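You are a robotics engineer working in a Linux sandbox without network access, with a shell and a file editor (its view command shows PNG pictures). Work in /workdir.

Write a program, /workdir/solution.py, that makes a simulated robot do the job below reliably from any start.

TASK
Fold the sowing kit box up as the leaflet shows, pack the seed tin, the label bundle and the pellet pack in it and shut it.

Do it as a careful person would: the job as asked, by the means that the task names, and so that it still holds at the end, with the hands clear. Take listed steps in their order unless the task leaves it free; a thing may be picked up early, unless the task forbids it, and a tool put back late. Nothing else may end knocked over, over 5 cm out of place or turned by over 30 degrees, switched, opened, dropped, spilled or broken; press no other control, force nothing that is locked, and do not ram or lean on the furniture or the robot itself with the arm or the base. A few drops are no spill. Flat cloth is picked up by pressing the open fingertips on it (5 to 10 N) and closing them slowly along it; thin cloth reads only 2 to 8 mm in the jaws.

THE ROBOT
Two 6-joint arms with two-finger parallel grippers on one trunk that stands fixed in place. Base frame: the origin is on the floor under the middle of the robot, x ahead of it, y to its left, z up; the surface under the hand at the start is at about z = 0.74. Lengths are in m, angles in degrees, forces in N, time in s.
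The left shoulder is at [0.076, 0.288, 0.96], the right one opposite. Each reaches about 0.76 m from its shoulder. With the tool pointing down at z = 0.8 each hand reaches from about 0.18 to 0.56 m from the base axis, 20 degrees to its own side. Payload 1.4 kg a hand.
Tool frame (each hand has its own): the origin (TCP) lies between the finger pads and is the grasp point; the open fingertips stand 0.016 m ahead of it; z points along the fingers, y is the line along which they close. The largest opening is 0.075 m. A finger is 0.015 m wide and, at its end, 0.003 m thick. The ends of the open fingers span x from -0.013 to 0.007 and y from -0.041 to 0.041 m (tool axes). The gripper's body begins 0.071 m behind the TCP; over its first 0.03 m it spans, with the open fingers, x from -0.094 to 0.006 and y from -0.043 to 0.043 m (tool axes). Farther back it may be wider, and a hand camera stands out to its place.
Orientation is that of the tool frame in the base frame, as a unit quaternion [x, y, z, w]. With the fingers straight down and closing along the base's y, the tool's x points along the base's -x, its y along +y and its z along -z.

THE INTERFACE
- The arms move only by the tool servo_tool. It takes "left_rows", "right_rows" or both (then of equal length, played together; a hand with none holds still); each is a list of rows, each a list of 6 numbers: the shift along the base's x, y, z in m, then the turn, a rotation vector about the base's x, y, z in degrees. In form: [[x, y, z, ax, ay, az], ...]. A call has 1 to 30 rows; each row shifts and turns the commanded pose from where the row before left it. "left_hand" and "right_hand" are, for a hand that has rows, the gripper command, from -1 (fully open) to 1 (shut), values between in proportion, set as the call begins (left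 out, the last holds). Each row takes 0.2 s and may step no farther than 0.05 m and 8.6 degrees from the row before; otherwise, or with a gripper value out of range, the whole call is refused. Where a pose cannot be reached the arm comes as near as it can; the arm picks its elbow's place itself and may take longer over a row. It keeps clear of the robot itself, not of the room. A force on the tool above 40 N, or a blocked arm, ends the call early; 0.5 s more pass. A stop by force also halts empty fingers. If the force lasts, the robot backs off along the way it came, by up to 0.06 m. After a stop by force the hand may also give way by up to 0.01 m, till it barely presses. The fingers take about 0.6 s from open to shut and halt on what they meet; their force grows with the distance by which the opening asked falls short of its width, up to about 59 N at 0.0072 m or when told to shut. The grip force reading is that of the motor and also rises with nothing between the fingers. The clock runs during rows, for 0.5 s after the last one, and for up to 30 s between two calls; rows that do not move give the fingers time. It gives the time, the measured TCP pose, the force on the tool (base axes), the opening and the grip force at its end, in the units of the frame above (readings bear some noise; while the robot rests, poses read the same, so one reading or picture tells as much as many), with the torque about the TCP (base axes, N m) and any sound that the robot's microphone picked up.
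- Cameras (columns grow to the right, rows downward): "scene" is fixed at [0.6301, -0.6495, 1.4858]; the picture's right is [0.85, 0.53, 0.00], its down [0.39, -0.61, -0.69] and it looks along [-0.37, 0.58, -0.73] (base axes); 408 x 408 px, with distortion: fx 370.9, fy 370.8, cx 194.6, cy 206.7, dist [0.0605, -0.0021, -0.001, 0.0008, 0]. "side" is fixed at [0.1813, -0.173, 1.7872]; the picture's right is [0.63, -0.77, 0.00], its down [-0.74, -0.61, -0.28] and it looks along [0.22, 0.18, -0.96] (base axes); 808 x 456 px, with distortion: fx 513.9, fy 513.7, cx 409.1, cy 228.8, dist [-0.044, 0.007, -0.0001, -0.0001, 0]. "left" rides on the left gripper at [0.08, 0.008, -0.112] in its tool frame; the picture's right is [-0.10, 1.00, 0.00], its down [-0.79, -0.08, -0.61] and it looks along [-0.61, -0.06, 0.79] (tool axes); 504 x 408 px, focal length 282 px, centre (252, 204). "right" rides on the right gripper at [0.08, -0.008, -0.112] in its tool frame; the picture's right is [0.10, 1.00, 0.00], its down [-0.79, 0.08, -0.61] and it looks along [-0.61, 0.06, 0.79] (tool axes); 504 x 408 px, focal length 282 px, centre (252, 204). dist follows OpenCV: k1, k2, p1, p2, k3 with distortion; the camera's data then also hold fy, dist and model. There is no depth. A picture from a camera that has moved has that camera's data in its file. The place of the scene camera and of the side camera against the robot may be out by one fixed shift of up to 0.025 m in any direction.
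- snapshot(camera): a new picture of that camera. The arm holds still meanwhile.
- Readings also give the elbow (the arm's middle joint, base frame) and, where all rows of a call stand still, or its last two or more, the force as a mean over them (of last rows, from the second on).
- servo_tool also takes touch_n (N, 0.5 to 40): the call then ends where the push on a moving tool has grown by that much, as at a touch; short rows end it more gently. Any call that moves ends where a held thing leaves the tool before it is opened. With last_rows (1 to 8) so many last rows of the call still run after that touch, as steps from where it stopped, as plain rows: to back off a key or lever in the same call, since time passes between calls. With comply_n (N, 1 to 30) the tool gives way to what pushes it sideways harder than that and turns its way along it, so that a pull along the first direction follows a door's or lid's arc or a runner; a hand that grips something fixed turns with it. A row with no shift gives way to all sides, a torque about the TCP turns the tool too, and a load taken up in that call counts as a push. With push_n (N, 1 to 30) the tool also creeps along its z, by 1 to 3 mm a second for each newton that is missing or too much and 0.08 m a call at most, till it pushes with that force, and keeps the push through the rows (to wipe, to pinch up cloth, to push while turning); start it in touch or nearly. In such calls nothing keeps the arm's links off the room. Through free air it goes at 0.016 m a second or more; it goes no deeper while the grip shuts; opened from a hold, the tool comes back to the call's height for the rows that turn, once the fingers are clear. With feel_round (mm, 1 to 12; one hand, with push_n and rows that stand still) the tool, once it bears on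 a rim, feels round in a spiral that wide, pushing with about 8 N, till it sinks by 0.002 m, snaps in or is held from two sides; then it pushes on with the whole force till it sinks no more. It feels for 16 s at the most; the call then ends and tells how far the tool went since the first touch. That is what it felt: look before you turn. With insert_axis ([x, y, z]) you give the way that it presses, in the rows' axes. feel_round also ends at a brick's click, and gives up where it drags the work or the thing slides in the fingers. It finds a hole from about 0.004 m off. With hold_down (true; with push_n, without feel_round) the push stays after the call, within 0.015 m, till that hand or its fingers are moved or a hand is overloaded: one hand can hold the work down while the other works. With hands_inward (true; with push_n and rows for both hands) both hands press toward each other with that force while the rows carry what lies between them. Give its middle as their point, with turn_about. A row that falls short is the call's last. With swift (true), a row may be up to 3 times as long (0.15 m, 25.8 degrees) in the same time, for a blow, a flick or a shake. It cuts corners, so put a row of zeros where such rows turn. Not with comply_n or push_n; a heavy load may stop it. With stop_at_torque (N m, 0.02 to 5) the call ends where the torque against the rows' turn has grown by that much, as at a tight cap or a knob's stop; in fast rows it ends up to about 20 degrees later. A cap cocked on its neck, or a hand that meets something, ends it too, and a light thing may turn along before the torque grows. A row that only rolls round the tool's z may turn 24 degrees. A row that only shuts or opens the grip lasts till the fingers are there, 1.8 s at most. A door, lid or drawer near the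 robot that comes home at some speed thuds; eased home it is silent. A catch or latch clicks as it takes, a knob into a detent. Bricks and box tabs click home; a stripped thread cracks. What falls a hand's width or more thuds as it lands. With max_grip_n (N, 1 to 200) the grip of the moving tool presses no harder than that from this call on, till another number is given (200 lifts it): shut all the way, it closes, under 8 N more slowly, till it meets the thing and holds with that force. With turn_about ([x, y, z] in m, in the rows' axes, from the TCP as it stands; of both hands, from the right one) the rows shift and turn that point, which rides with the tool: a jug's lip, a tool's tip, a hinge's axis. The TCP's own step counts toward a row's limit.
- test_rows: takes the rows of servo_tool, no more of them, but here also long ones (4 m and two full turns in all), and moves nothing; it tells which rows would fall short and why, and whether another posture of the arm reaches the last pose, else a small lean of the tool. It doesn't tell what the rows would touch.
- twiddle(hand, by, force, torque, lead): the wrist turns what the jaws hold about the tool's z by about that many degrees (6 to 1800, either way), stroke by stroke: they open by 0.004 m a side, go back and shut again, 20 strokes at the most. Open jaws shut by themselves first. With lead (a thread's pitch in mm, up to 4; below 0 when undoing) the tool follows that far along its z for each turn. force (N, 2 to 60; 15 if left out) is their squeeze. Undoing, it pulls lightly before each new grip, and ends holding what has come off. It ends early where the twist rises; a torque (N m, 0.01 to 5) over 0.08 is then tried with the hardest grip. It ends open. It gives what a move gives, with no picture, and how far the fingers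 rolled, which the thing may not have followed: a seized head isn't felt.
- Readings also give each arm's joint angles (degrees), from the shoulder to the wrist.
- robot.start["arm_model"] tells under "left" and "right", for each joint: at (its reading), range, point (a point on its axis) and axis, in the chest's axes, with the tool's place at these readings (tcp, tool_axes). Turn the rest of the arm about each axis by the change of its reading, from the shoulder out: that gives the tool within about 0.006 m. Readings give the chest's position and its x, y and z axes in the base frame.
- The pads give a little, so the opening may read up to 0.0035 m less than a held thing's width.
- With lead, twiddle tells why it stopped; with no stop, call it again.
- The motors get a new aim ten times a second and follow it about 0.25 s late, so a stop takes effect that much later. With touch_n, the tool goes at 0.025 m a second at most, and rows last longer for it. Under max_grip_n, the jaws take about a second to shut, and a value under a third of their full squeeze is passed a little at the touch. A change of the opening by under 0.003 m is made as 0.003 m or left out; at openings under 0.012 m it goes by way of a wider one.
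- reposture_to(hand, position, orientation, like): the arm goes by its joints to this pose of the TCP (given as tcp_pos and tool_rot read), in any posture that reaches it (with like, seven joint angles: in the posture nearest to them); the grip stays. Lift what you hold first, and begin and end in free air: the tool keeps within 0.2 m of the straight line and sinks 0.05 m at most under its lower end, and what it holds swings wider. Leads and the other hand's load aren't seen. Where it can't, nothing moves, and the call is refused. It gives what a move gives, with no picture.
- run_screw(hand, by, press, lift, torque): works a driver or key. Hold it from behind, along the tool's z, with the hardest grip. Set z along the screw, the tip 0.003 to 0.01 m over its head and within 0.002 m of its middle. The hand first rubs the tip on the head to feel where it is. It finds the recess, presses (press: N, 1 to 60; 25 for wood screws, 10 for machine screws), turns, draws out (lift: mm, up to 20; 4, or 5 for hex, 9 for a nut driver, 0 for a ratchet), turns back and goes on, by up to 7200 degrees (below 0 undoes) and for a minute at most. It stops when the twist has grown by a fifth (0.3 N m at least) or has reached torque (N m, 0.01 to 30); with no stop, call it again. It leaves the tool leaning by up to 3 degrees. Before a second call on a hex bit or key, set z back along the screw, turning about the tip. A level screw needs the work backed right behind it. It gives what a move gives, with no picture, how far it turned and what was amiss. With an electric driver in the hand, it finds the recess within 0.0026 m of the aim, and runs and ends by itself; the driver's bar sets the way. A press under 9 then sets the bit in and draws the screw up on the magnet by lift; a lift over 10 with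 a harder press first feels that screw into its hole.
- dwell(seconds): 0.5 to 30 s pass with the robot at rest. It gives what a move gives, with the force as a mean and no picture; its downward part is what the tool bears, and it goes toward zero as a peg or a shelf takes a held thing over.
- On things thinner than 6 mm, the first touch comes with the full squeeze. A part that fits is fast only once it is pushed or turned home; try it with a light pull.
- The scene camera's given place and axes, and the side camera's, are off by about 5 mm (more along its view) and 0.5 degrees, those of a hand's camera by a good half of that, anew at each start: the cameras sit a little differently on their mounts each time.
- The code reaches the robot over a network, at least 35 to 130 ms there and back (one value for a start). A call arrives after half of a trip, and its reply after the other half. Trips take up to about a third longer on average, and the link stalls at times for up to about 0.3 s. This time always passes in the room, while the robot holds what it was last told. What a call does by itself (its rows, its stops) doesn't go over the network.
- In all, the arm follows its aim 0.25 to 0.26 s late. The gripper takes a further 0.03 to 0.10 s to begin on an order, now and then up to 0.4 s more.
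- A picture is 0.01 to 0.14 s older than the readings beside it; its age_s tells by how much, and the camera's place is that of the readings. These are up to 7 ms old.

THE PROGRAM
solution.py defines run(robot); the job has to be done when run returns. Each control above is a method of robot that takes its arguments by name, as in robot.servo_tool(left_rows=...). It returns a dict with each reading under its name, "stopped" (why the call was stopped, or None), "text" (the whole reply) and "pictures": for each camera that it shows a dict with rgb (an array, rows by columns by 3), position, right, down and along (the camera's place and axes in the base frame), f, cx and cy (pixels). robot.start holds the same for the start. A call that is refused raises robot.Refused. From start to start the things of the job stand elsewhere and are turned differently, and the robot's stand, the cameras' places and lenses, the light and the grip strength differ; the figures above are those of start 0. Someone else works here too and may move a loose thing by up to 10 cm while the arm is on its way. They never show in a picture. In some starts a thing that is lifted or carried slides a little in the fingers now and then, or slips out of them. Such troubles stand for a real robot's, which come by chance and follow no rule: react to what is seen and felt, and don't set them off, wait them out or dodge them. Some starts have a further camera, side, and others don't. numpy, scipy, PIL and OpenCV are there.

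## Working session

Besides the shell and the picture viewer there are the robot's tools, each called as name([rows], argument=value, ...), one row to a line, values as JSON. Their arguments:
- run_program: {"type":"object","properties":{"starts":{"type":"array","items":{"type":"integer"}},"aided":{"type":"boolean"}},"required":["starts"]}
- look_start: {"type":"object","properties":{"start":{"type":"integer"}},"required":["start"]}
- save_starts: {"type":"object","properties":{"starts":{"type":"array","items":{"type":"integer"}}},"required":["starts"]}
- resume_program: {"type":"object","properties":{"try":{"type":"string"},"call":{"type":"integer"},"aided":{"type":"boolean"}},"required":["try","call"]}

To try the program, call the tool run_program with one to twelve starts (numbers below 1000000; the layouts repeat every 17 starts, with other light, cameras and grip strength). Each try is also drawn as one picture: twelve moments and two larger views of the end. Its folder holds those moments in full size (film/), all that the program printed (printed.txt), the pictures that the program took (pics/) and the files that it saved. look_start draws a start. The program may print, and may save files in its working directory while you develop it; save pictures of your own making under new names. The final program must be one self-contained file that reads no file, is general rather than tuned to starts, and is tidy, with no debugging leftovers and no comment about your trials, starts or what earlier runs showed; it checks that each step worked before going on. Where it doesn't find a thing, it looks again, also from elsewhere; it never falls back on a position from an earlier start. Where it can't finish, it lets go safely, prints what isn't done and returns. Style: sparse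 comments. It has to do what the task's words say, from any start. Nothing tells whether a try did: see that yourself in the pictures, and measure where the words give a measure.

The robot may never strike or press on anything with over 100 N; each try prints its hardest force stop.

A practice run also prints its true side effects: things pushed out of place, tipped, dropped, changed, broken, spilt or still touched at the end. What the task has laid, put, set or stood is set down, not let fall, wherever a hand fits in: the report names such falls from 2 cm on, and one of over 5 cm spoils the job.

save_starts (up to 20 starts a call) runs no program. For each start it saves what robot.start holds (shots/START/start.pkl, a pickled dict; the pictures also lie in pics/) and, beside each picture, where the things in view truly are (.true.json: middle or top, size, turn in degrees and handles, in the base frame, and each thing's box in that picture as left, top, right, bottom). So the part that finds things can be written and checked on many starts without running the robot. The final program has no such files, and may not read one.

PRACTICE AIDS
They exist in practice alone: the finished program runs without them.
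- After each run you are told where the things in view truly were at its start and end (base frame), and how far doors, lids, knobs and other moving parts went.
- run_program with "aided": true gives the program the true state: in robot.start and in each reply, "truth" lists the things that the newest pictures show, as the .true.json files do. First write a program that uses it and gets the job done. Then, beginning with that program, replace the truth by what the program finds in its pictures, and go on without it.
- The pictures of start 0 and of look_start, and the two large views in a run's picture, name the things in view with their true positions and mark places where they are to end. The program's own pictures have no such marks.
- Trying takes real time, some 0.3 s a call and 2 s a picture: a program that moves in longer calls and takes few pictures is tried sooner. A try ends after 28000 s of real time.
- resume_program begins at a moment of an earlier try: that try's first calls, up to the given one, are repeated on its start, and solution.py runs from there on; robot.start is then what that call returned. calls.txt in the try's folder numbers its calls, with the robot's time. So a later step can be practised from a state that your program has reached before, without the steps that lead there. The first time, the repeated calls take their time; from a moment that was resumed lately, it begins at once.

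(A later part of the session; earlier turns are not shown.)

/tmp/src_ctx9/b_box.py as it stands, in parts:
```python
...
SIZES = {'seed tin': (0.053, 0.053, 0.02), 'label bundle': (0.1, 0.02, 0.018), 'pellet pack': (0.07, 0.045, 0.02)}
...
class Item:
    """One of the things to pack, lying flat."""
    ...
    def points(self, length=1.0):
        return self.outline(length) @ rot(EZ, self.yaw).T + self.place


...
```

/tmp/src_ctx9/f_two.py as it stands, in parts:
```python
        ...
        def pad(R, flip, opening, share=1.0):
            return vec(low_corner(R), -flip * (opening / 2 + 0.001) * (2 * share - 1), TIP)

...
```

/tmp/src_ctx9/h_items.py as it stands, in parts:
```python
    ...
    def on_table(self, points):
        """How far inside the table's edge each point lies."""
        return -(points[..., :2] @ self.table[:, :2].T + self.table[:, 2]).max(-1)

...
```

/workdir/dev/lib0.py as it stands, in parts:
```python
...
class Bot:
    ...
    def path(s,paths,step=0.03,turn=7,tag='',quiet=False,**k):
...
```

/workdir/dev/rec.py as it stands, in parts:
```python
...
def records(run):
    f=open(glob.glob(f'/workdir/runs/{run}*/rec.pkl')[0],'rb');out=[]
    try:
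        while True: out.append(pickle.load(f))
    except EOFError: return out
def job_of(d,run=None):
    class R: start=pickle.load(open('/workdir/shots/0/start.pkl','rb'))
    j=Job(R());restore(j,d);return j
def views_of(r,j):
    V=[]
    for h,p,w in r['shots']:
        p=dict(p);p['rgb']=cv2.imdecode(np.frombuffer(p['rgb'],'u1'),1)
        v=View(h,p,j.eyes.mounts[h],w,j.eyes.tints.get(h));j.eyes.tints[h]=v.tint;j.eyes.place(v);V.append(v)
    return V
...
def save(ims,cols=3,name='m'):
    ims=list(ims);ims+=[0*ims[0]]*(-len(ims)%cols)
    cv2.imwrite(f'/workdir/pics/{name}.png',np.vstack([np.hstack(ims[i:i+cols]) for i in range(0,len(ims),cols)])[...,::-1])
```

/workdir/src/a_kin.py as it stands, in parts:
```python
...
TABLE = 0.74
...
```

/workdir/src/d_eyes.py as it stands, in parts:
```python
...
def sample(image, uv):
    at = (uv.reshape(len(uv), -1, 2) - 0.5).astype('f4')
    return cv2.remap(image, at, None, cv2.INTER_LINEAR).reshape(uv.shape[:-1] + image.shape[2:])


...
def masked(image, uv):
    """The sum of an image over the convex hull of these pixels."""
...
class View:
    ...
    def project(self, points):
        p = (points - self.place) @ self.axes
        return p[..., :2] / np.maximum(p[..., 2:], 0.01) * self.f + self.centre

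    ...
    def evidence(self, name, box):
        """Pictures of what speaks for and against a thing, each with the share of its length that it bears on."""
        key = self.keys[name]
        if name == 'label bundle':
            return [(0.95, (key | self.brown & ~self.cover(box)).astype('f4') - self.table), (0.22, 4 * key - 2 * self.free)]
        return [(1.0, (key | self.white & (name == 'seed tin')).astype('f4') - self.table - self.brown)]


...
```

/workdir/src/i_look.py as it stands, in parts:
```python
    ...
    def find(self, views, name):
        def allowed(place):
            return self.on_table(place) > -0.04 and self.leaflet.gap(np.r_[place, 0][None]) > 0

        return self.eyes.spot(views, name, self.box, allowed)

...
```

run_program(starts=[0,4,8,13,16], aided=true)

```text
start 0: the program ran to its end; ended at 207 s after 99 calls; force stops 0; side effects: none; picture: runs/061_start0/film.png
truly, at the start (base frame, m): sowing kit box middle [0.406, 0.093, 0.741], turned 16.0 degrees; seed tin middle [0.613, -0.158, 0.75], turned 118.0 degrees; sowing kit box inside top [0.406, 0.094, 0.743], turned 16.0 degrees; label bundle middle [0.431, -0.2, 0.749], turned -17.0 degrees; pellet pack middle [0.342, -0.332, 0.75], turned -178.0 degrees; sowing kit box left side middle [0.305, 0.063, 0.741], turned to -0.0 degrees (shut 90.0, open 0.0); sowing kit box left back ear middle [0.277, 0.159, 0.741], turned to 0.0 degrees (shut 90.0, open 0.0); sowing kit box left front ear middle [0.334, -0.036, 0.741], turned to -0.0 degrees (shut 90.0, open 0.0); sowing kit box back wall middle [0.378, 0.189, 0.741], turned to -0.0 degrees (shut 90.0, open 0.0); sowing kit box front wall middle [0.435, -0.004, 0.741], turned to -0.0 degrees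 (shut 90.0, open 0.0); sowing kit box wall top middle [0.442, -0.03, 0.741], turned to -0.0 degrees (shut 90.0, open 0.0); sowing kit box inner wall middle [0.45, -0.056, 0.741], turned to 0.0 degrees (shut 90.0, open 0.0); sowing kit box right side middle [0.508, 0.122, 0.741], turned to -0.0 degrees (shut 90.0, open 0.0); sowing kit box left lid wing middle [0.258, 0.257, 0.741], turned to 0.0 degrees (shut 90.0, open 0.0); sowing kit box lid middle [0.351, 0.281, 0.741], turned to 0.0 degrees (shut 90.0, open 0.0); sowing kit box right back ear middle [0.479, 0.218, 0.741], turned to 0.0 degrees (shut 90.0, open 0.0)
truly, at the end (base frame, m): sowing kit box middle [0.386, -0.035, 0.742], turned 1.0 degrees; seed tin middle [0.613, -0.158, 0.75], turned 118.0 degrees; sowing kit box inside top [0.386, -0.033, 0.743], turned 1.0 degrees; label bundle middle [0.467, -0.276, 0.749], turned -1.0 degrees; pellet pack middle [0.342, -0.332, 0.75], turned -178.0 degrees; sowing kit box front wall middle [0.387, -0.136, 0.742], turned to 0.0 degrees (shut 90.0, open 0.0); sowing kit box wall top middle [0.387, -0.163, 0.742], turned to -0.1 degrees (shut 90.0, open 0.0); sowing kit box right side middle [0.491, -0.034, 0.742], turned to 0.1 degrees (shut 90.0, open 0.0); sowing kit box right front ear middle [0.493, -0.136, 0.742], turned to 0.1 degrees (shut 90.0, open 0.0); sowing kit box inner wall middle [0.388, -0.19, 0.742], turned to 0.1 degrees (shut 90.0, open 0.0); sowing kit box left side middle [0.28, -0.036, 0.742], turned to 0.1 degrees (shut 90.0, open 0.0); sowing kit box left front ear middle [0.281, -0.139, 0.742], turned to 0.1 degrees (shut 90.0, open 0.0); sowing kit box back wall middle [0.385, 0.066, 0.742], turned to -0.1 degrees (shut 90.0, open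 0.0); sowing kit box right back ear middle [0.49, 0.066, 0.742], turned to 0.1 degrees (shut 90.0, open 0.0); sowing kit box left back ear middle [0.279, 0.064, 0.742], turned to 0.1 degrees (shut 90.0, open 0.0); sowing kit box lid middle [0.384, 0.161, 0.741], turned to 0.1 degrees (shut 90.0, open 0.0)
truly, parts that move: sowing kit box left side turns from 90 (shut) to 0 (open) degrees: -0 at the start, -0 to 0.1 on the way, 0.1 at the end; sowing kit box left back ear turns from 90 (shut) to 0 (open) degrees: 0 at the start, 0 to 0.1 on the way, 0.1 at the end; sowing kit box left front ear turns from 90 (shut) to 0 (open) degrees: -0 at the start, -0 to 0.1 on the way, 0.1 at the end; sowing kit box back wall turns from 90 (shut) to 0 (open) degrees: -0 at the start, -0.1 to -0 on the way, -0.1 at the end; sowing kit box front wall turns from 90 (shut) to 0 (open) degrees: -0 at the start, -0 to 0.1 on the way, 0 at the end; sowing kit box wall top turns from 90 (shut) to 0 (open) degrees: -0 at the start, -0.1 to -0 on the way, -0.1 at the end; sowing kit box inner wall turns from 90 (shut) to 0 (open) degrees: 0 at the start, -0.1 to 0.1 on the way, 0.1 at the end; sowing kit box right side turns from 90 (shut) to 0 (open) degrees: -0 at the start, -0 to 0.1 on the way, 0.1 at the end

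start 4: the program ran to its end; ended at 255 s after 120 calls; force stops 0; side effects: none; picture: runs/061_start4/film.png
truly, at the start (base frame, m): sowing kit box middle [0.396, 0.126, 0.741], turned -4.0 degrees; seed tin middle [0.64, -0.06, 0.75], turned 154.0 degrees; sowing kit box inside top [0.396, 0.128, 0.743], turned -4.0 degrees; label bundle middle [0.54, -0.19, 0.749], turned 154.0 degrees; pellet pack middle [0.535, -0.094, 0.75], turned -54.0 degrees; sowing kit box left side middle [0.29, 0.133, 0.741], turned to -0.0 degrees (shut 90.0, open 0.0); sowing kit box inner wall middle [0.385, -0.029, 0.741], turned to 0.0 degrees (shut 90.0, open 0.0); sowing kit box left back ear middle [0.297, 0.233, 0.741], turned to 0.0 degrees (shut 90.0, open 0.0); sowing kit box wall top middle [0.387, -0.002, 0.741], turned to -0.0 degrees (shut 90.0, open 0.0); sowing kit box left front ear middle [0.283, 0.031, 0.741], turned to -0.0 degrees (shut 90.0, open 0.0); sowing kit box back wall middle [0.402, 0.227, 0.741], turned to -0.0 degrees (shut 90.0, open 0.0); sowing kit box front wall middle [0.389, 0.025, 0.741], turned to -0.0 degrees (shut 90.0, open 0.0); sowing kit box left lid wing middle [0.314, 0.331, 0.741], turned to 0.0 degrees (shut 90.0, open 0.0); sowing kit box right front ear middle [0.494, 0.017, 0.741], turned to -0.0 degrees (shut 90.0, open 0.0); sowing kit box lid middle [0.409, 0.322, 0.741], turned to 0.0 degrees (shut 90.0, open 0.0); sowing kit box right side middle [0.501, 0.119, 0.741], turned to -0.0 degrees (shut 90.0, open 0.0)
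truly, at the end (base frame, m): sowing kit box middle [0.418, -0.031, 0.742], turned -1.0 degrees; seed tin middle [0.64, -0.06, 0.75], turned 154.0 degrees; sowing kit box inside top [0.418, -0.03, 0.743], turned -1.0 degrees; label bundle middle [0.498, -0.28, 0.749], turned -180.0 degrees; pellet pack middle [0.376, -0.317, 0.75], turned -90.0 degrees; sowing kit box front wall middle [0.417, -0.132, 0.742], turned to 0.0 degrees (shut 90.0, open 0.0); sowing kit box right side middle [0.524, -0.032, 0.742], turned to 0.1 degrees (shut 90.0, open 0.0); sowing kit box wall top middle [0.417, -0.16, 0.742], turned to -0.0 degrees (shut 90.0, open 0.0); sowing kit box right front ear middle [0.523, -0.135, 0.742], turned to 0.0 degrees (shut 90.0, open 0.0); sowing kit box inner wall middle [0.417, -0.187, 0.741], turned to 0.0 degrees (shut 90.0, open 0.0); sowing kit box left side middle [0.312, -0.03, 0.742], turned to 0.1 degrees (shut 90.0, open 0.0); sowing kit box back wall middle [0.419, 0.069, 0.742], turned to -0.1 degrees (shut 90.0, open 0.0); sowing kit box left front ear middle [0.312, -0.133, 0.742], turned to 0.1 degrees (shut 90.0, open 0.0); sowing kit box right back ear middle [0.525, 0.068, 0.742], turned to 0.1 degrees (shut 90.0, open 0.0); sowing kit box left back ear middle [0.314, 0.07, 0.742], turned to 0.0 degrees (shut 90.0, open 0.0); sowing kit box lid middle [0.42, 0.165, 0.741], turned to 0.1 degrees (shut 90.0, open 0.0)
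truly, parts that move: sowing kit box left side turns from 90 (shut) to 0 (open) degrees: -0 at the start, -0 to 0.1 on the way, 0.1 at the end; sowing kit box inner wall turns from 90 (shut) to 0 (open) degrees: 0 at the start, 0 to 0.1 on the way, 0 at the end; sowing kit box left back ear turns from 90 (shut) to 0 (open) degrees: 0 at the start, 0 to 0 on the way, 0 at the end; sowing kit box wall top turns from 90 (shut) to 0 (open) degrees: -0 at the start, -0.1 to -0 on the way, -0 at the end; sowing kit box left front ear turns from 90 (shut) to 0 (open) degrees: -0 at the start, -0 to 0.1 on the way, 0.1 at the end; sowing kit box back wall turns from 90 (shut) to 0 (open) degrees: -0 at the start, -0.1 to -0 on the way, -0.1 at the end; sowing kit box front wall turns from 90 (shut) to 0 (open) degrees: -0 at the start, -0 to -0 on the way, 0 at the end; sowing kit box left lid wing turns from 90 (shut) to 0 (open) degrees: 0 at the start, 0 to 0.5 on the way, 0.4 at the end

start 8: the program ran to its end; ended at 321 s after 153 calls; force stops 1, the hardest at 40 N; side effects: none; picture: runs/061_start8/film.png
truly, at the start (base frame, m): sowing kit box middle [0.313, 0.242, 0.741], turned -22.0 degrees; seed tin middle [0.494, 0.183, 0.75], turned 12.0 degrees; sowing kit box inside top [0.313, 0.244, 0.743], turned -22.0 degrees; label bundle middle [0.395, -0.089, 0.749], turned 75.0 degrees; pellet pack middle [0.293, -0.036, 0.75], turned -24.0 degrees; sowing kit box back wall middle [0.351, 0.336, 0.741], turned to -0.0 degrees (shut 90.0, open 0.0); sowing kit box lid middle [0.387, 0.424, 0.741], turned to 0.0 degrees (shut 90.0, open 0.0); sowing kit box left back ear middle [0.253, 0.375, 0.741], turned to 0.0 degrees (shut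 90.0, open 0.0); sowing kit box right back ear middle [0.448, 0.295, 0.741], turned to 0.0 degrees (shut 90.0, open 0.0); sowing kit box left lid wing middle [0.3, 0.463, 0.741], turned to 0.0 degrees (shut 90.0, open 0.0); sowing kit box right lid wing middle [0.476, 0.391, 0.741], turned to 0.0 degrees (shut 90.0, open 0.0); sowing kit box left side middle [0.215, 0.282, 0.741], turned to -0.0 degrees (shut 90.0, open 0.0); sowing kit box right side middle [0.411, 0.202, 0.741], turned to -0.0 degrees (shut 90.0, open 0.0); sowing kit box lid flap middle [0.421, 0.508, 0.741], turned to 0.0 degrees (shut 90.0, open 0.0); sowing kit box front wall middle [0.275, 0.149, 0.741], turned to -0.0 degrees (shut 90.0, open 0.0); sowing kit box left front ear middle [0.176, 0.187, 0.741], turned to -0.0 degrees (shut 90.0, open 0.0)
truly, at the end (base frame, m): sowing kit box middle [0.378, -0.037, 0.742], turned -2.0 degrees; seed tin middle [0.24, -0.273, 0.75], turned 20.0 degrees; sowing kit box inside top [0.378, -0.035, 0.743], turned -2.0 degrees; label bundle middle [0.386, -0.279, 0.749], turned 0.0 degrees; pellet pack middle [0.22, -0.321, 0.75], turned -18.0 degrees; sowing kit box front wall middle [0.375, -0.138, 0.742], turned to 0.0 degrees (shut 90.0, open 0.0); sowing kit box right side middle [0.484, -0.04, 0.742], turned to 0.1 degrees (shut 90.0, open 0.0); sowing kit box wall top middle [0.375, -0.165, 0.742], turned to -0.0 degrees (shut 90.0, open 0.0); sowing kit box right front ear middle [0.481, -0.142, 0.742], turned to 0.1 degrees (shut 90.0, open 0.0); sowing kit box inner wall middle [0.374, -0.192, 0.741], turned to 0.0 degrees (shut 90.0, open 0.0); sowing kit box left side middle [0.273, -0.034, 0.742], turned to 0.1 degrees (shut 90.0,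 open 0.0); sowing kit box back wall middle [0.381, 0.064, 0.742], turned to -0.1 degrees (shut 90.0, open 0.0); sowing kit box left front ear middle [0.27, -0.136, 0.742], turned to 0.0 degrees (shut 90.0, open 0.0); sowing kit box right back ear middle [0.487, 0.06, 0.742], turned to 0.1 degrees (shut 90.0, open 0.0); sowing kit box left back ear middle [0.276, 0.066, 0.742], turned to 0.2 degrees (shut 90.0, open 0.0); sowing kit box lid middle [0.384, 0.159, 0.741], turned to 0.1 degrees (shut 90.0, open 0.0)
truly, parts that move: sowing kit box back wall turns from 90 (shut) to 0 (open) degrees: -0 at the start, -0.1 to -0 on the way, -0.1 at the end; sowing kit box lid turns from 90 (shut) to 0 (open) degrees: 0 at the start, 0 to 0.1 on the way, 0.1 at the end; sowing kit box left back ear turns from 90 (shut) to 0 (open) degrees: 0 at the start, 0 to 0.2 on the way, 0.2 at the end; sowing kit box right back ear turns from 90 (shut) to 0 (open) degrees: 0 at the start, 0 to 0.2 on the way, 0.1 at the end; sowing kit box left lid wing turns from 90 (shut) to 0 (open) degrees: 0 at the start, 0 to 0.5 on the way, 0.5 at the end; sowing kit box right lid wing turns from 90 (shut) to 0 (open) degrees: 0 at the start, 0 to 0.5 on the way, 0.5 at the end; sowing kit box left side turns from 90 (shut) to 0 (open) degrees: -0 at the start, -0 to 0.1 on the way, 0.1 at the end; sowing kit box right side turns from 90 (shut) to 0 (open) degrees: -0 at the start, -0 to 0.1 on the way, 0.1 at the end

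start 13: the program ran to its end; ended at 201 s after 99 calls; force stops 0; side effects: none; picture: runs/061_start13/film.png
truly, at the start (base frame, m): sowing kit box middle [0.459, 0.148, 0.741], turned 18.0 degrees; seed tin middle [0.531, -0.086, 0.75], turned 12.0 degrees; sowing kit box inside top [0.459, 0.15, 0.743], turned 18.0 degrees; label bundle middle [0.753, -0.137, 0.749], turned -131.0 degrees; pellet pack middle [0.559, -0.287, 0.75], turned -12.0 degrees; sowing kit box left side middle [0.359, 0.115, 0.741], turned to 0.0 degrees (shut 90.0, open 0.0); sowing kit box left back ear middle [0.327, 0.21, 0.741], turned to 0.0 degrees (shut 90.0, open 0.0); sowing kit box left front ear middle [0.391, 0.018, 0.741], turned to -0.0 degrees (shut 90.0, open 0.0); sowing kit box back wall middle [0.427, 0.244, 0.741], turned to -0.0 degrees (shut 90.0, open 0.0); sowing kit box left lid wing middle [0.306, 0.307, 0.741], turned to 0.0 degrees (shut 90.0, open 0.0); sowing kit box front wall middle [0.491, 0.053, 0.741], turned to -0.0 degrees (shut 90.0, open 0.0); sowing kit box wall top middle [0.5, 0.027, 0.741], turned to -0.0 degrees (shut 90.0, open 0.0); sowing kit box lid middle [0.397, 0.335, 0.741], turned to -0.0 degrees (shut 90.0, open 0.0); sowing kit box inner wall middle [0.508, 0.001, 0.741], turned to 0.0 degrees (shut 90.0, open 0.0); sowing kit box right side middle [0.559, 0.182, 0.741], turned to -0.0 degrees (shut 90.0, open 0.0); sowing kit box right back ear middle [0.528, 0.277, 0.741], turned to 0.0 degrees (shut 90.0, open 0.0)
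truly, at the end (base frame, m): sowing kit box middle [0.421, -0.034, 0.742], turned 2.0 degrees; seed tin middle [0.434, -0.301, 0.75], turned 27.0 degrees; sowing kit box inside top [0.421, -0.033, 0.743], turned 2.0 degrees; label bundle middle [0.753, -0.137, 0.749], turned -131.0 degrees; pellet pack middle [0.559, -0.287, 0.75], turned -12.0 degrees; sowing kit box front wall middle [0.424, -0.135, 0.742], turned to 0.0 degrees (shut 90.0, open 0.0); sowing kit box wall top middle [0.425, -0.163, 0.742], turned to -0.1 degrees (shut 90.0, open 0.0); sowing kit box right side middle [0.527, -0.031, 0.742], turned to 0.1 degrees (shut 90.0, open 0.0); sowing kit box right front ear middle [0.529, -0.134, 0.742], turned to 0.1 degrees (shut 90.0, open 0.0); sowing kit box inner wall middle [0.426, -0.19, 0.742], turned to 0.1 degrees (shut 90.0, open 0.0); sowing kit box left side middle [0.315, -0.038, 0.742], turned to 0.1 degrees (shut 90.0, open 0.0); sowing kit box left front ear middle [0.319, -0.14, 0.742], turned to 0.1 degrees (shut 90.0, open 0.0); sowing kit box back wall middle [0.418, 0.066, 0.742], turned to -0.1 degrees (shut 90.0, open 0.0); sowing kit box right back ear middle [0.523, 0.069, 0.742], turned to 0.1 degrees (shut 90.0, open 0.0); sowing kit box left back ear middle [0.312, 0.062, 0.742], turned to 0.1 degrees (shut 90.0, open 0.0); sowing kit box lid middle [0.415, 0.162, 0.741], turned to 0.1 degrees (shut 90.0, open 0.0)
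truly, parts that move: sowing kit box left side turns from 90 (shut) to 0 (open) degrees: 0 at the start, 0 to 0.1 on the way, 0.1 at the end; sowing kit box left back ear turns from 90 (shut) to 0 (open) degrees: 0 at the start, 0 to 0.1 on the way, 0.1 at the end; sowing kit box left front ear turns from 90 (shut) to 0 (open) degrees: -0 at the start, -0 to 0.1 on the way, 0.1 at the end; sowing kit box back wall turns from 90 (shut) to 0 (open) degrees: -0 at the start, -0.1 to -0 on the way, -0.1 at the end; sowing kit box left lid wing turns from 90 (shut) to 0 (open) degrees: 0 at the start, 0 to 0.5 on the way, 0.5 at the end; sowing kit box front wall turns from 90 (shut) to 0 (open) degrees: -0 at the start, -0 to 0.3 on the way, 0 at the end; sowing kit box wall top turns from 90 (shut) to 0 (open) degrees: -0 at the start, -0.2 to -0 on the way, -0.1 at the end; sowing kit box lid turns from 90 (shut) to 0 (open) degrees: -0 at the start, -0 to 0.1 on the way, 0.1 at the end

start 16: the program ran to its end; ended at 294 s after 148 calls; force stops 0; side effects: none; picture: runs/061_start16/film.png
truly, at the start (base frame, m): sowing kit box middle [0.342, 0.128, 0.741], turned 167.0 degrees; seed tin middle [0.546, -0.12, 0.75], turned -90.0 degrees; sowing kit box inside top [0.342, 0.126, 0.743], turned 167.0 degrees; label bundle middle [0.344, -0.275, 0.749], turned 112.0 degrees; pellet pack middle [0.564, -0.232, 0.75], turned 14.0 degrees; sowing kit box right side middle [0.239, 0.152, 0.741], turned to -0.0 degrees (shut 90.0, open 0.0); sowing kit box lid flap middle [0.277, -0.152, 0.741], turned to 0.0 degrees (shut 90.0, open 0.0); sowing kit box left lid wing middle [0.39, -0.088, 0.741], turned to 0.0 degrees (shut 90.0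, open 0.0); sowing kit box back wall middle [0.319, 0.03, 0.741], turned to -0.0 degrees (shut 90.0, open 0.0); sowing kit box right back ear middle [0.217, 0.054, 0.741], turned to 0.0 degrees (shut 90.0, open 0.0); sowing kit box front wall middle [0.365, 0.226, 0.741], turned to -0.0 degrees (shut 90.0, open 0.0); sowing kit box lid middle [0.298, -0.063, 0.741], turned to 0.0 degrees (shut 90.0, open 0.0); sowing kit box left side middle [0.445, 0.104, 0.741], turned to -0.0 degrees (shut 90.0, open 0.0); sowing kit box right front ear middle [0.263, 0.252, 0.741], turned to -0.0 degrees (shut 90.0, open 0.0); sowing kit box wall top middle [0.371, 0.253, 0.741], turned to -0.0 degrees (shut 90.0, open 0.0); sowing kit box left back ear middle [0.422, 0.007, 0.741], turned to 0.0 degrees (shut 90.0, open 0.0)
truly, at the end (base frame, m): sowing kit box middle [0.381, 0.063, 0.742], turned 179.0 degrees; seed tin middle [0.452, -0.34, 0.75], turned -76.0 degrees; sowing kit box inside top [0.381, 0.061, 0.743], turned 179.0 degrees; label bundle middle [0.347, -0.317, 0.749], turned -179.0 degrees; pellet pack middle [0.352, -0.396, 0.75], turned 0.0 degrees; sowing kit box back wall middle [0.38, -0.038, 0.742], turned to -0.0 degrees (shut 90.0, open 0.0); sowing kit box lid middle [0.378, -0.134, 0.741], turned to 0.0 degrees (shut 90.0, open 0.0); sowing kit box left lid wing middle [0.473, -0.138, 0.742], turned to 0.2 degrees (shut 90.0, open 0.0); sowing kit box left back ear middle [0.485, -0.039, 0.742], turned to 0.1 degrees (shut 90.0, open 0.0); sowing kit box right lid wing middle [0.283, -0.135, 0.742], turned to 0.1 degrees (shut 90.0, open 0.0); sowing kit box right back ear middle [0.274, -0.036, 0.742], turned to 0.1 degrees (shut 90.0, open 0.0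); sowing kit box lid flap middle [0.377, -0.225, 0.742], turned to 0.2 degrees (shut 90.0, open 0.0); sowing kit box left side middle [0.487, 0.061, 0.742], turned to 0.1 degrees (shut 90.0, open 0.0); sowing kit box right side middle [0.276, 0.064, 0.742], turned to 0.0 degrees (shut 90.0, open 0.0); sowing kit box front wall middle [0.383, 0.163, 0.742], turned to 0.0 degrees (shut 90.0, open 0.0); sowing kit box left front ear middle [0.488, 0.163, 0.742], turned to 0.0 degrees (shut 90.0, open 0.0)
truly, parts that move: sowing kit box right side turns from 90 (shut) to 0 (open) degrees: -0 at the start, -0 to -0 on the way, 0 at the end; sowing kit box lid flap turns from 90 (shut) to 0 (open) degrees: 0 at the start, 0 to 0.2 on the way, 0.2 at the end; sowing kit box left lid wing turns from 90 (shut) to 0 (open) degrees: 0 at the start, 0 to 0.2 on the way, 0.2 at the end; sowing kit box back wall turns from 90 (shut) to 0 (open) degrees: -0 at the start, -0.1 to -0 on the way, -0 at the end; sowing kit box right back ear turns from 90 (shut) to 0 (open) degrees: 0 at the start, 0 to 0.1 on the way, 0.1 at the end; sowing kit box front wall turns from 90 (shut) to 0 (open) degrees: -0 at the start, -0 to -0 on the way, 0 at the end; sowing kit box lid turns from 90 (shut) to 0 (open) degrees: 0 at the start, 0 to 0.1 on the way, 0 at the end; sowing kit box left side turns from 90 (shut) to 0 (open) degrees: -0 at the start, -0 to 0.1 on the way, 0.1 at the end
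```

```bash
cd /workdir && W=150 ./ss 061 | grep -vE '^(  rig|  held|  leaflet|carry|HOVER|STOPPED)' | sed -E 's/ cpu[0-9.]+//' ; grep -B6 stopped runs/061_start8/out.txt | cut -c1-260
```

```text
=== 061_start0
locate 1.17
SURVEY #23 t57 box 407 91 16.6 err 0.9 -1.9 0.3  ed tin[1 -1] bundle[12 -5]0 t pack[0 -2]1
STEP put the label bundle aside 1
LOOK #44 t95 box 407 91 16.4 err 1.4 -1.7 0.1  bundle[11 -2]-3
STEP slide the box within reach 1
shift 71.1 left (0, 0.25) [-0.00 -0.00 1.00] right (0, -0.155) [-0.00 -0.00 1.00]
LOOK #62 t127 box 394 -10 4.0 err 0.6 -1.4 -0.1  bundle[11 -3]0
STEP slide the box within reach 2
shift 71.1 left (0, 0.25) [-0.00 -0.00 1.00] right (0, -0.155) [-0.00 -0.00 1.00]
LOOK #79 t156 box 386 -36 0.6 err -0.2 -1.4 -0.3  bundle[11 -3]-2
STEP measure the blank 1
CALIBRATE #99 t207 box 385 -36 0.8 err -0.7 -1.0 -0.1  ed tin[2 -0] bundle[11 -3]-2 t pack[-1 -3]2
=== 061_start13
locate 1.2
SURVEY #22 t52 box 462 148 18.5 err 2.8 -0.4 0.4  ed tin[3 -1] bundle[-3 -6]-2 t pack[2 -1]0
STEP put the seed tin aside 1
LOOK #44 t89 box 461 148 18.3 err 2.1 -0.0 0.2  ed tin[6 1] bundle[-5 -6]-0
STEP slide the box within reach 1
shift 70.8 left (0, 0.25) [-0.00 -0.00 1.00] right (0, -0.155) [-0.18 -0.18 0.97]
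LOOK #62 t125 box 440 2 7.0 err 2.1 0.0 0.1  ed tin[6 1] bundle[-5 -6]-0
STEP slide the box within reach 2
shift 71.1 left (0, 0.25) [-0.00 -0.00 1.00] right (0, -0.155) [-0.00 -0.00 1.00]
LOOK #79 t154 box 423 -34 1.9 err 1.9 -0.2 0.0  ed tin[6 1] bundle[-5 -6]-0
STEP measure the blank 1
CALIBRATE #99 t201 box 422 -35 1.8 err 1.5 -1.0 -0.0  ed tin[6 1] bundle[-5 -6]-0 t pack[4 0]0
=== 061_start16
locate 0.94
SURVEY #23 t58 box 344 129 167.0 err 1.5 1.3 0.1  ed tin[3 1] bundle[-1 6]-1 t pack[5 -1]0
STEP put the seed tin aside 1
LOOK #47 t100 box 344 130 166.9 err 1.7 1.9 -0.0  ed tin[8 0]
STEP put the label bundle aside 1
LOOK #68 t137 box 344 130 166.9 err 1.6 1.7 -0.1  ed tin[8 0] bundle[-7 -1]1
STEP put the pellet pack aside 1
LOOK #94 t181 box 344 130 167.0 err 1.7 1.9 -0.0  ed tin[8 0] bundle[-6 -4]2 t pack[3 -7]2
STEP slide the box within reach 1
shift 71.1 left (0, -0.155) [-0.00 -0.00 1.00] right (0, 0.25) [-0.00 -0.00 1.00]
LOOK #111 t215 box 371 76 176.2 err 0.6 1.8 0.0  ed tin[8 0] bundle[-9 1]-4
STEP slide the box within reach 2
shift 71.1 left (0, -0.155) [-0.00 -0.00 1.00] right (0, 0.25) [-0.00 -0.00 1.00]
LOOK #128 t243 box 381 64 179.0 err 0.0 1.4 0.0  ed tin[8 0] bundle[-9 -0]0
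STEP measure the blank 1
CALIBRATE #148 t294 box 380 64 179.3 err -0.6 1.4 0.4  ed tin[8 0] bundle[-9 -0]0 t pack[0 -4]-1
=== 061_start4
locate 1.1
SURVEY #22 t57 box 397 126 -3.5 err 1.1 0.3 0.4  ed tin[5 1] bundle[-3 2]1 t pack[2 0]0
STEP put the label bundle aside 1
LOOK #43 t95 box 396 126 -3.5 err 0.5 -0.0 0.5 
STEP put the pellet pack aside 1
LOOK #66 t144 box 397 126 -3.5 err 0.6 -0.2 0.4  t pack[4 -7]0
STEP slide the box within reach 1
shift 71.1 left (0, 0.25) [-0.00 -0.00 1.00] right (0, -0.155) [-0.00 -0.00 1.00]
LOOK #83 t176 box 408 5 -2.2 err 1.7 -0.0 -0.1 
STEP slide the box within reach 2
shift 71.1 left (0, 0.25) [-0.00 -0.00 1.00] right (0, -0.155) [-0.00 -0.00 1.00]
LOOK #100 t205 box 420 -31 -0.3 err 2.1 0.1 0.4 
STEP measure the blank 1
CALIBRATE #120 t255 box 420 -31 -0.4 err 1.7 0.0 0.4  ed tin[5 1] bundle[-4 1]7 t pack[5 -2]0
=== 061_start8
locate 0.83
SURVEY #22 t52 box 312 242 -22.1 err -0.8 0.3 -0.0  ed tin[1 1] bundle[2 7]-1 MISSING pellet pack
STEP put the seed tin aside 1
LOOK #52 t111 box 313 241 -22.1 err -0.4 -0.6 -0.0  t pack[2 -13]-5
STEP put the label bundle aside 1
LOOK #74 t154 box 313 241 -22.0 err -0.3 -0.8 0.0  bundle[13 -4]5 t pack[2 -15]-5
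STEP slide the box within reach 1
shift 71.1 left (0, 0.25) [-0.00 -0.00 1.00] right (0, -0.155) [-0.00 -0.00 1.00]
#85 L[8 221 6] w0 f[-1 1 0] R[59 -191 2] w0 f[-0 1 -0]  box 326 115 -15.7 stopped in row 13 (right hand): the force on the tool passed its limit at 40
TROUBLE stopped in row 13 (right hand): the force on the tool passed its limit at 40 N (the readings are from after the stop); the commanded pose is n
LOOK #95 t205 box 328 230 -25.0 err 1.6 115.2 -9.2  bundle[10 2]3 t pack[2 -12]-3
STEP slide the box within reach 2
shift 71.1 left (0, 0.25) [-0.00 -0.00 1.00] right (0, -0.155) [-0.00 -0.00 1.00]
LOOK #115 t243 box 359 -17 -6.3 err 1.5 0.2 0.5  bundle[13 -0]-2 t pack[4 -5]0
STEP slide the box within reach 3
shift 71.1 left (0, 0.25) [-0.00 -0.00 1.00] right (0, -0.155) [-0.00 -0.00 1.00]
LOOK #133 t272 box 380 -37 -1.5 err 2.3 -0.4 0.4  bundle[14 -1]-4
STEP measure the blank 1
CALIBRATE #153 t320 box 378 -38 -1.5 err 0.4 -0.6 0.3  ed tin[2 -2] bundle[14 -1]-4 t pack[3 -5]-1
#79 L[-7 251 6] w0 f[-0 0 -5] 
#80 L[-7 250 5] w0 f[0 1 -8] 
#81 R[-3 -162 78] w0 f[0 1 -0] 
#82 R[-2 -162 15] w0 f[-0 1 -0] 
#83 R[-2 -164 7] w0 f[1 -1 -3] 
#84 R[-3 -164 6] w0 f[0 2 -9] 
#85 L[8 221 6] w0 f[-1 1 0] R[59 -191 2] w0 f[-0 1 -0]  box 326 115 -15.7 stopped in row 13 (right hand): the force on the tool passed its limit at 40 N (the readings are from after the stop); the
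TROUBLE stopped in row 13 (right hand): the force on the tool passed its limit at 40 N (the readings are from after the stop); the commanded pose is now the measured one
```

```bash
cd /workdir && python - <<'P'
import sys;sys.path.insert(0,'dev')
from rec import *
for r in records('061_start8'):
    print(r['kind'],r['n'],{n[-4:]:(r['truth'][n]['centre'][:2],n in r['seen'],np.round(r['after']['items'].get(n,[[0,0]])[0][:2],3).tolist()) for n in SIZES if n in r['truth']})
P
grep -E '^carry|short' runs/061_start8/out.txt runs/061_start0/out.txt| cut -d: -f2; ./oe 061_start0 | grep -A12 '^shift' | head -16 | cut -c1-150
```

```text
survey 22 {' tin': ([0.494, 0.183], True, [0.495, 0.184]), 'ndle': ([0.395, -0.089], True, [0.397, -0.082]), 'pack': ([0.293, -0.036], True, [0, 0])}
hover 26 {' tin': ([0.494, 0.183], True, [0.495, 0.18]), 'ndle': ([0.395, -0.089], True, [0.397, -0.082]), 'pack': ([0.293, -0.036], True, [0, 0])}
look 52 {' tin': ([0.24, -0.273], True, [0.24, -0.276]), 'ndle': ([0.395, -0.089], True, [0.397, -0.087]), 'pack': ([0.22, -0.321], True, [0.222, -0.334])}
hover 56 {' tin': ([0.24, -0.273], True, [0.24, -0.276]), 'ndle': ([0.395, -0.089], True, [0.399, -0.076]), 'pack': ([0.22, -0.321], True, [0.222, -0.334])}
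look 74 {' tin': ([0.24, -0.273], True, [0.241, -0.277]), 'ndle': ([0.386, -0.279], True, [0.399, -0.283]), 'pack': ([0.22, -0.321], True, [0.222, -0.336])}
look 95 {' tin': ([0.24, -0.273], True, [0.239, -0.275]), 'ndle': ([0.386, -0.279], True, [0.396, -0.277]), 'pack': ([0.22, -0.321], True, [0.222, -0.333])}
look 115 {' tin': ([0.24, -0.273], True, [0.243, -0.275]), 'ndle': ([0.386, -0.279], True, [0.399, -0.279]), 'pack': ([0.22, -0.321], True, [0.224, -0.326])}
look 133 {' tin': ([0.24, -0.273], True, [0.242, -0.275]), 'ndle': ([0.386, -0.279], True, [0.4, -0.28]), 'pack': ([0.22, -0.321], True, [0.223, -0.326])}
calibrate 153 {' tin': ([0.24, -0.273], True, [0.242, -0.275]), 'ndle': ([0.386, -0.279], True, [0.4, -0.28]), 'pack': ([0.22, -0.321], True, [0.223, -0.326])}
carry seed tin left [-0.06 0.50 0.87] to [240 -280 740] 45
carry label bundle right [-0.00 -0.00 1.00] to [400 -280 740] 0
   short [-6 -7 -1] [4 -9 1]
   short [-4 1 -1] [-3 5 1]
   short [-4 1 -1] [-2 5 1]
   short [-2 -6 -1] [10 -1 1]
   short [-1 -3 -1] [3 3 1]
carry label bundle right [-0.00 -0.00 1.00] to [480 -280 740] 180
   short [4 -11 -0] [-3 -0 3]
   short [3 -5 -0] [-0 3 3]
   short [2 -3 -0] [0 2 3]
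   short [3 -7 0] [-4 -4 2]
   short [2 -2 -0] [0 2 2]
shift 71.1 left (0, 0.25) [-0.00 -0.00 1.00] right (0, -0.155) [-0.00 -0.00 1.00]
#45 L[40 289 245] w0 f[0 1 0]
#46 R[-173 -444 243] w0 f[0 -1 -1]
#47 L[-5 250 74] w0 f[2 1 0]
#48 L[-5 250 13] w0 f[1 0 -1]
#49 L[-6 251 3] w0 f[0 1 -4]
#50 L[-6 251 3] w0 f[0 0 -8]
#51 R[-1 -151 76] w0 f[3 1 0]  box 406 93 16.2
#52 R[-1 -151 14] w0 f[3 1 -1]
#53 R[-3 -152 2] w0 f[3 1 -2]
#54 R[-3 -153 2] w0 f[1 0 -7]  box 406 93 16.3
#55 L[1 229 3] w0 f[1 -3 -5] R[-28 -186 0] w0 f[-3 -2 -6]  box 394 -6 4.7
   short [4 -11 0] [-3 0 3]
--
shift 71.1 left (0, 0.25) [-0.00 -0.00 1.00] right (0, -0.155) [-0.00 -0.00 1.00]
#63 L[-3 393 244] w0 f[-1 0 0]  box 393 -9 4.0
```

View /workdir/runs/061_start8/film.png

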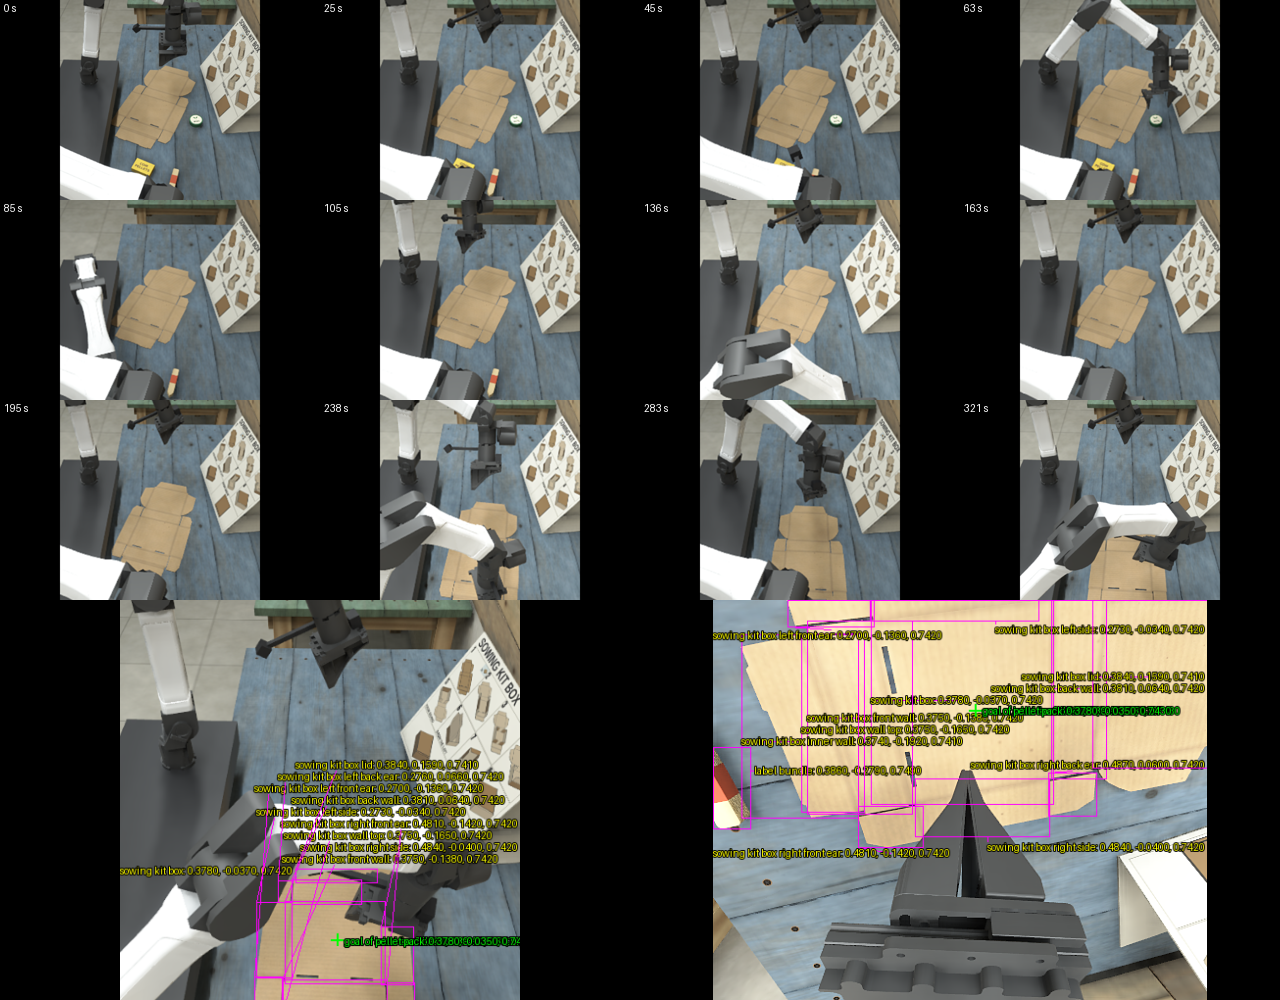

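```bash
cd /workdir && python - <<'P'
import sys;sys.path.insert(0,'dev')
from rec import *
r=records('061_start8')[0];j=job_of(r['after']);V=views_of(r,j);t=r['truth']['pellet pack']
it=Item('pellet pack',(*t['centre'][:2],TABLE),t['yaw']);ims=[]
for v in V:
    uv=v.project(it.points());c=uv.mean(0).astype(int)
    if sample(v.free,uv).mean()>0.2:
        e=v.evidence('pellet pack',j.box)[0][1];print(v.hand,round(masked(e,uv)/cv2.contourArea(cv2.convexHull(uv.astype('f4'))),2),v.rgb[c[1],c[0]],v.tint)
        a=np.pad(np.clip(v.rgb,0,255).astype('u1'),((60,60),(60,60),(0,0)))[c[1]:c[1]+120,c[0]:c[0]+120]
        k=np.pad(np.dstack([v.keys['pellet pack'],v.brown,v.table]).astype('u1')*255,((60,60),(60,60),(0,0)))[c[1]:c[1]+120,c[0]:c[0]+120]
        ims.append(cv2.resize(np.vstack([a,k]),None,fx=2,fy=2,interpolation=0))
save(ims,len(ims));print(j.on_table(it.place),j.find(V,'pellet pack'))
P
```

```text
right -0.58 [238. 251. 200.] [-0.2724  0.0865]
right 0.13 [241. 249. 157.] [-0.2724  0.0865]
0.14011366695746594 None
```

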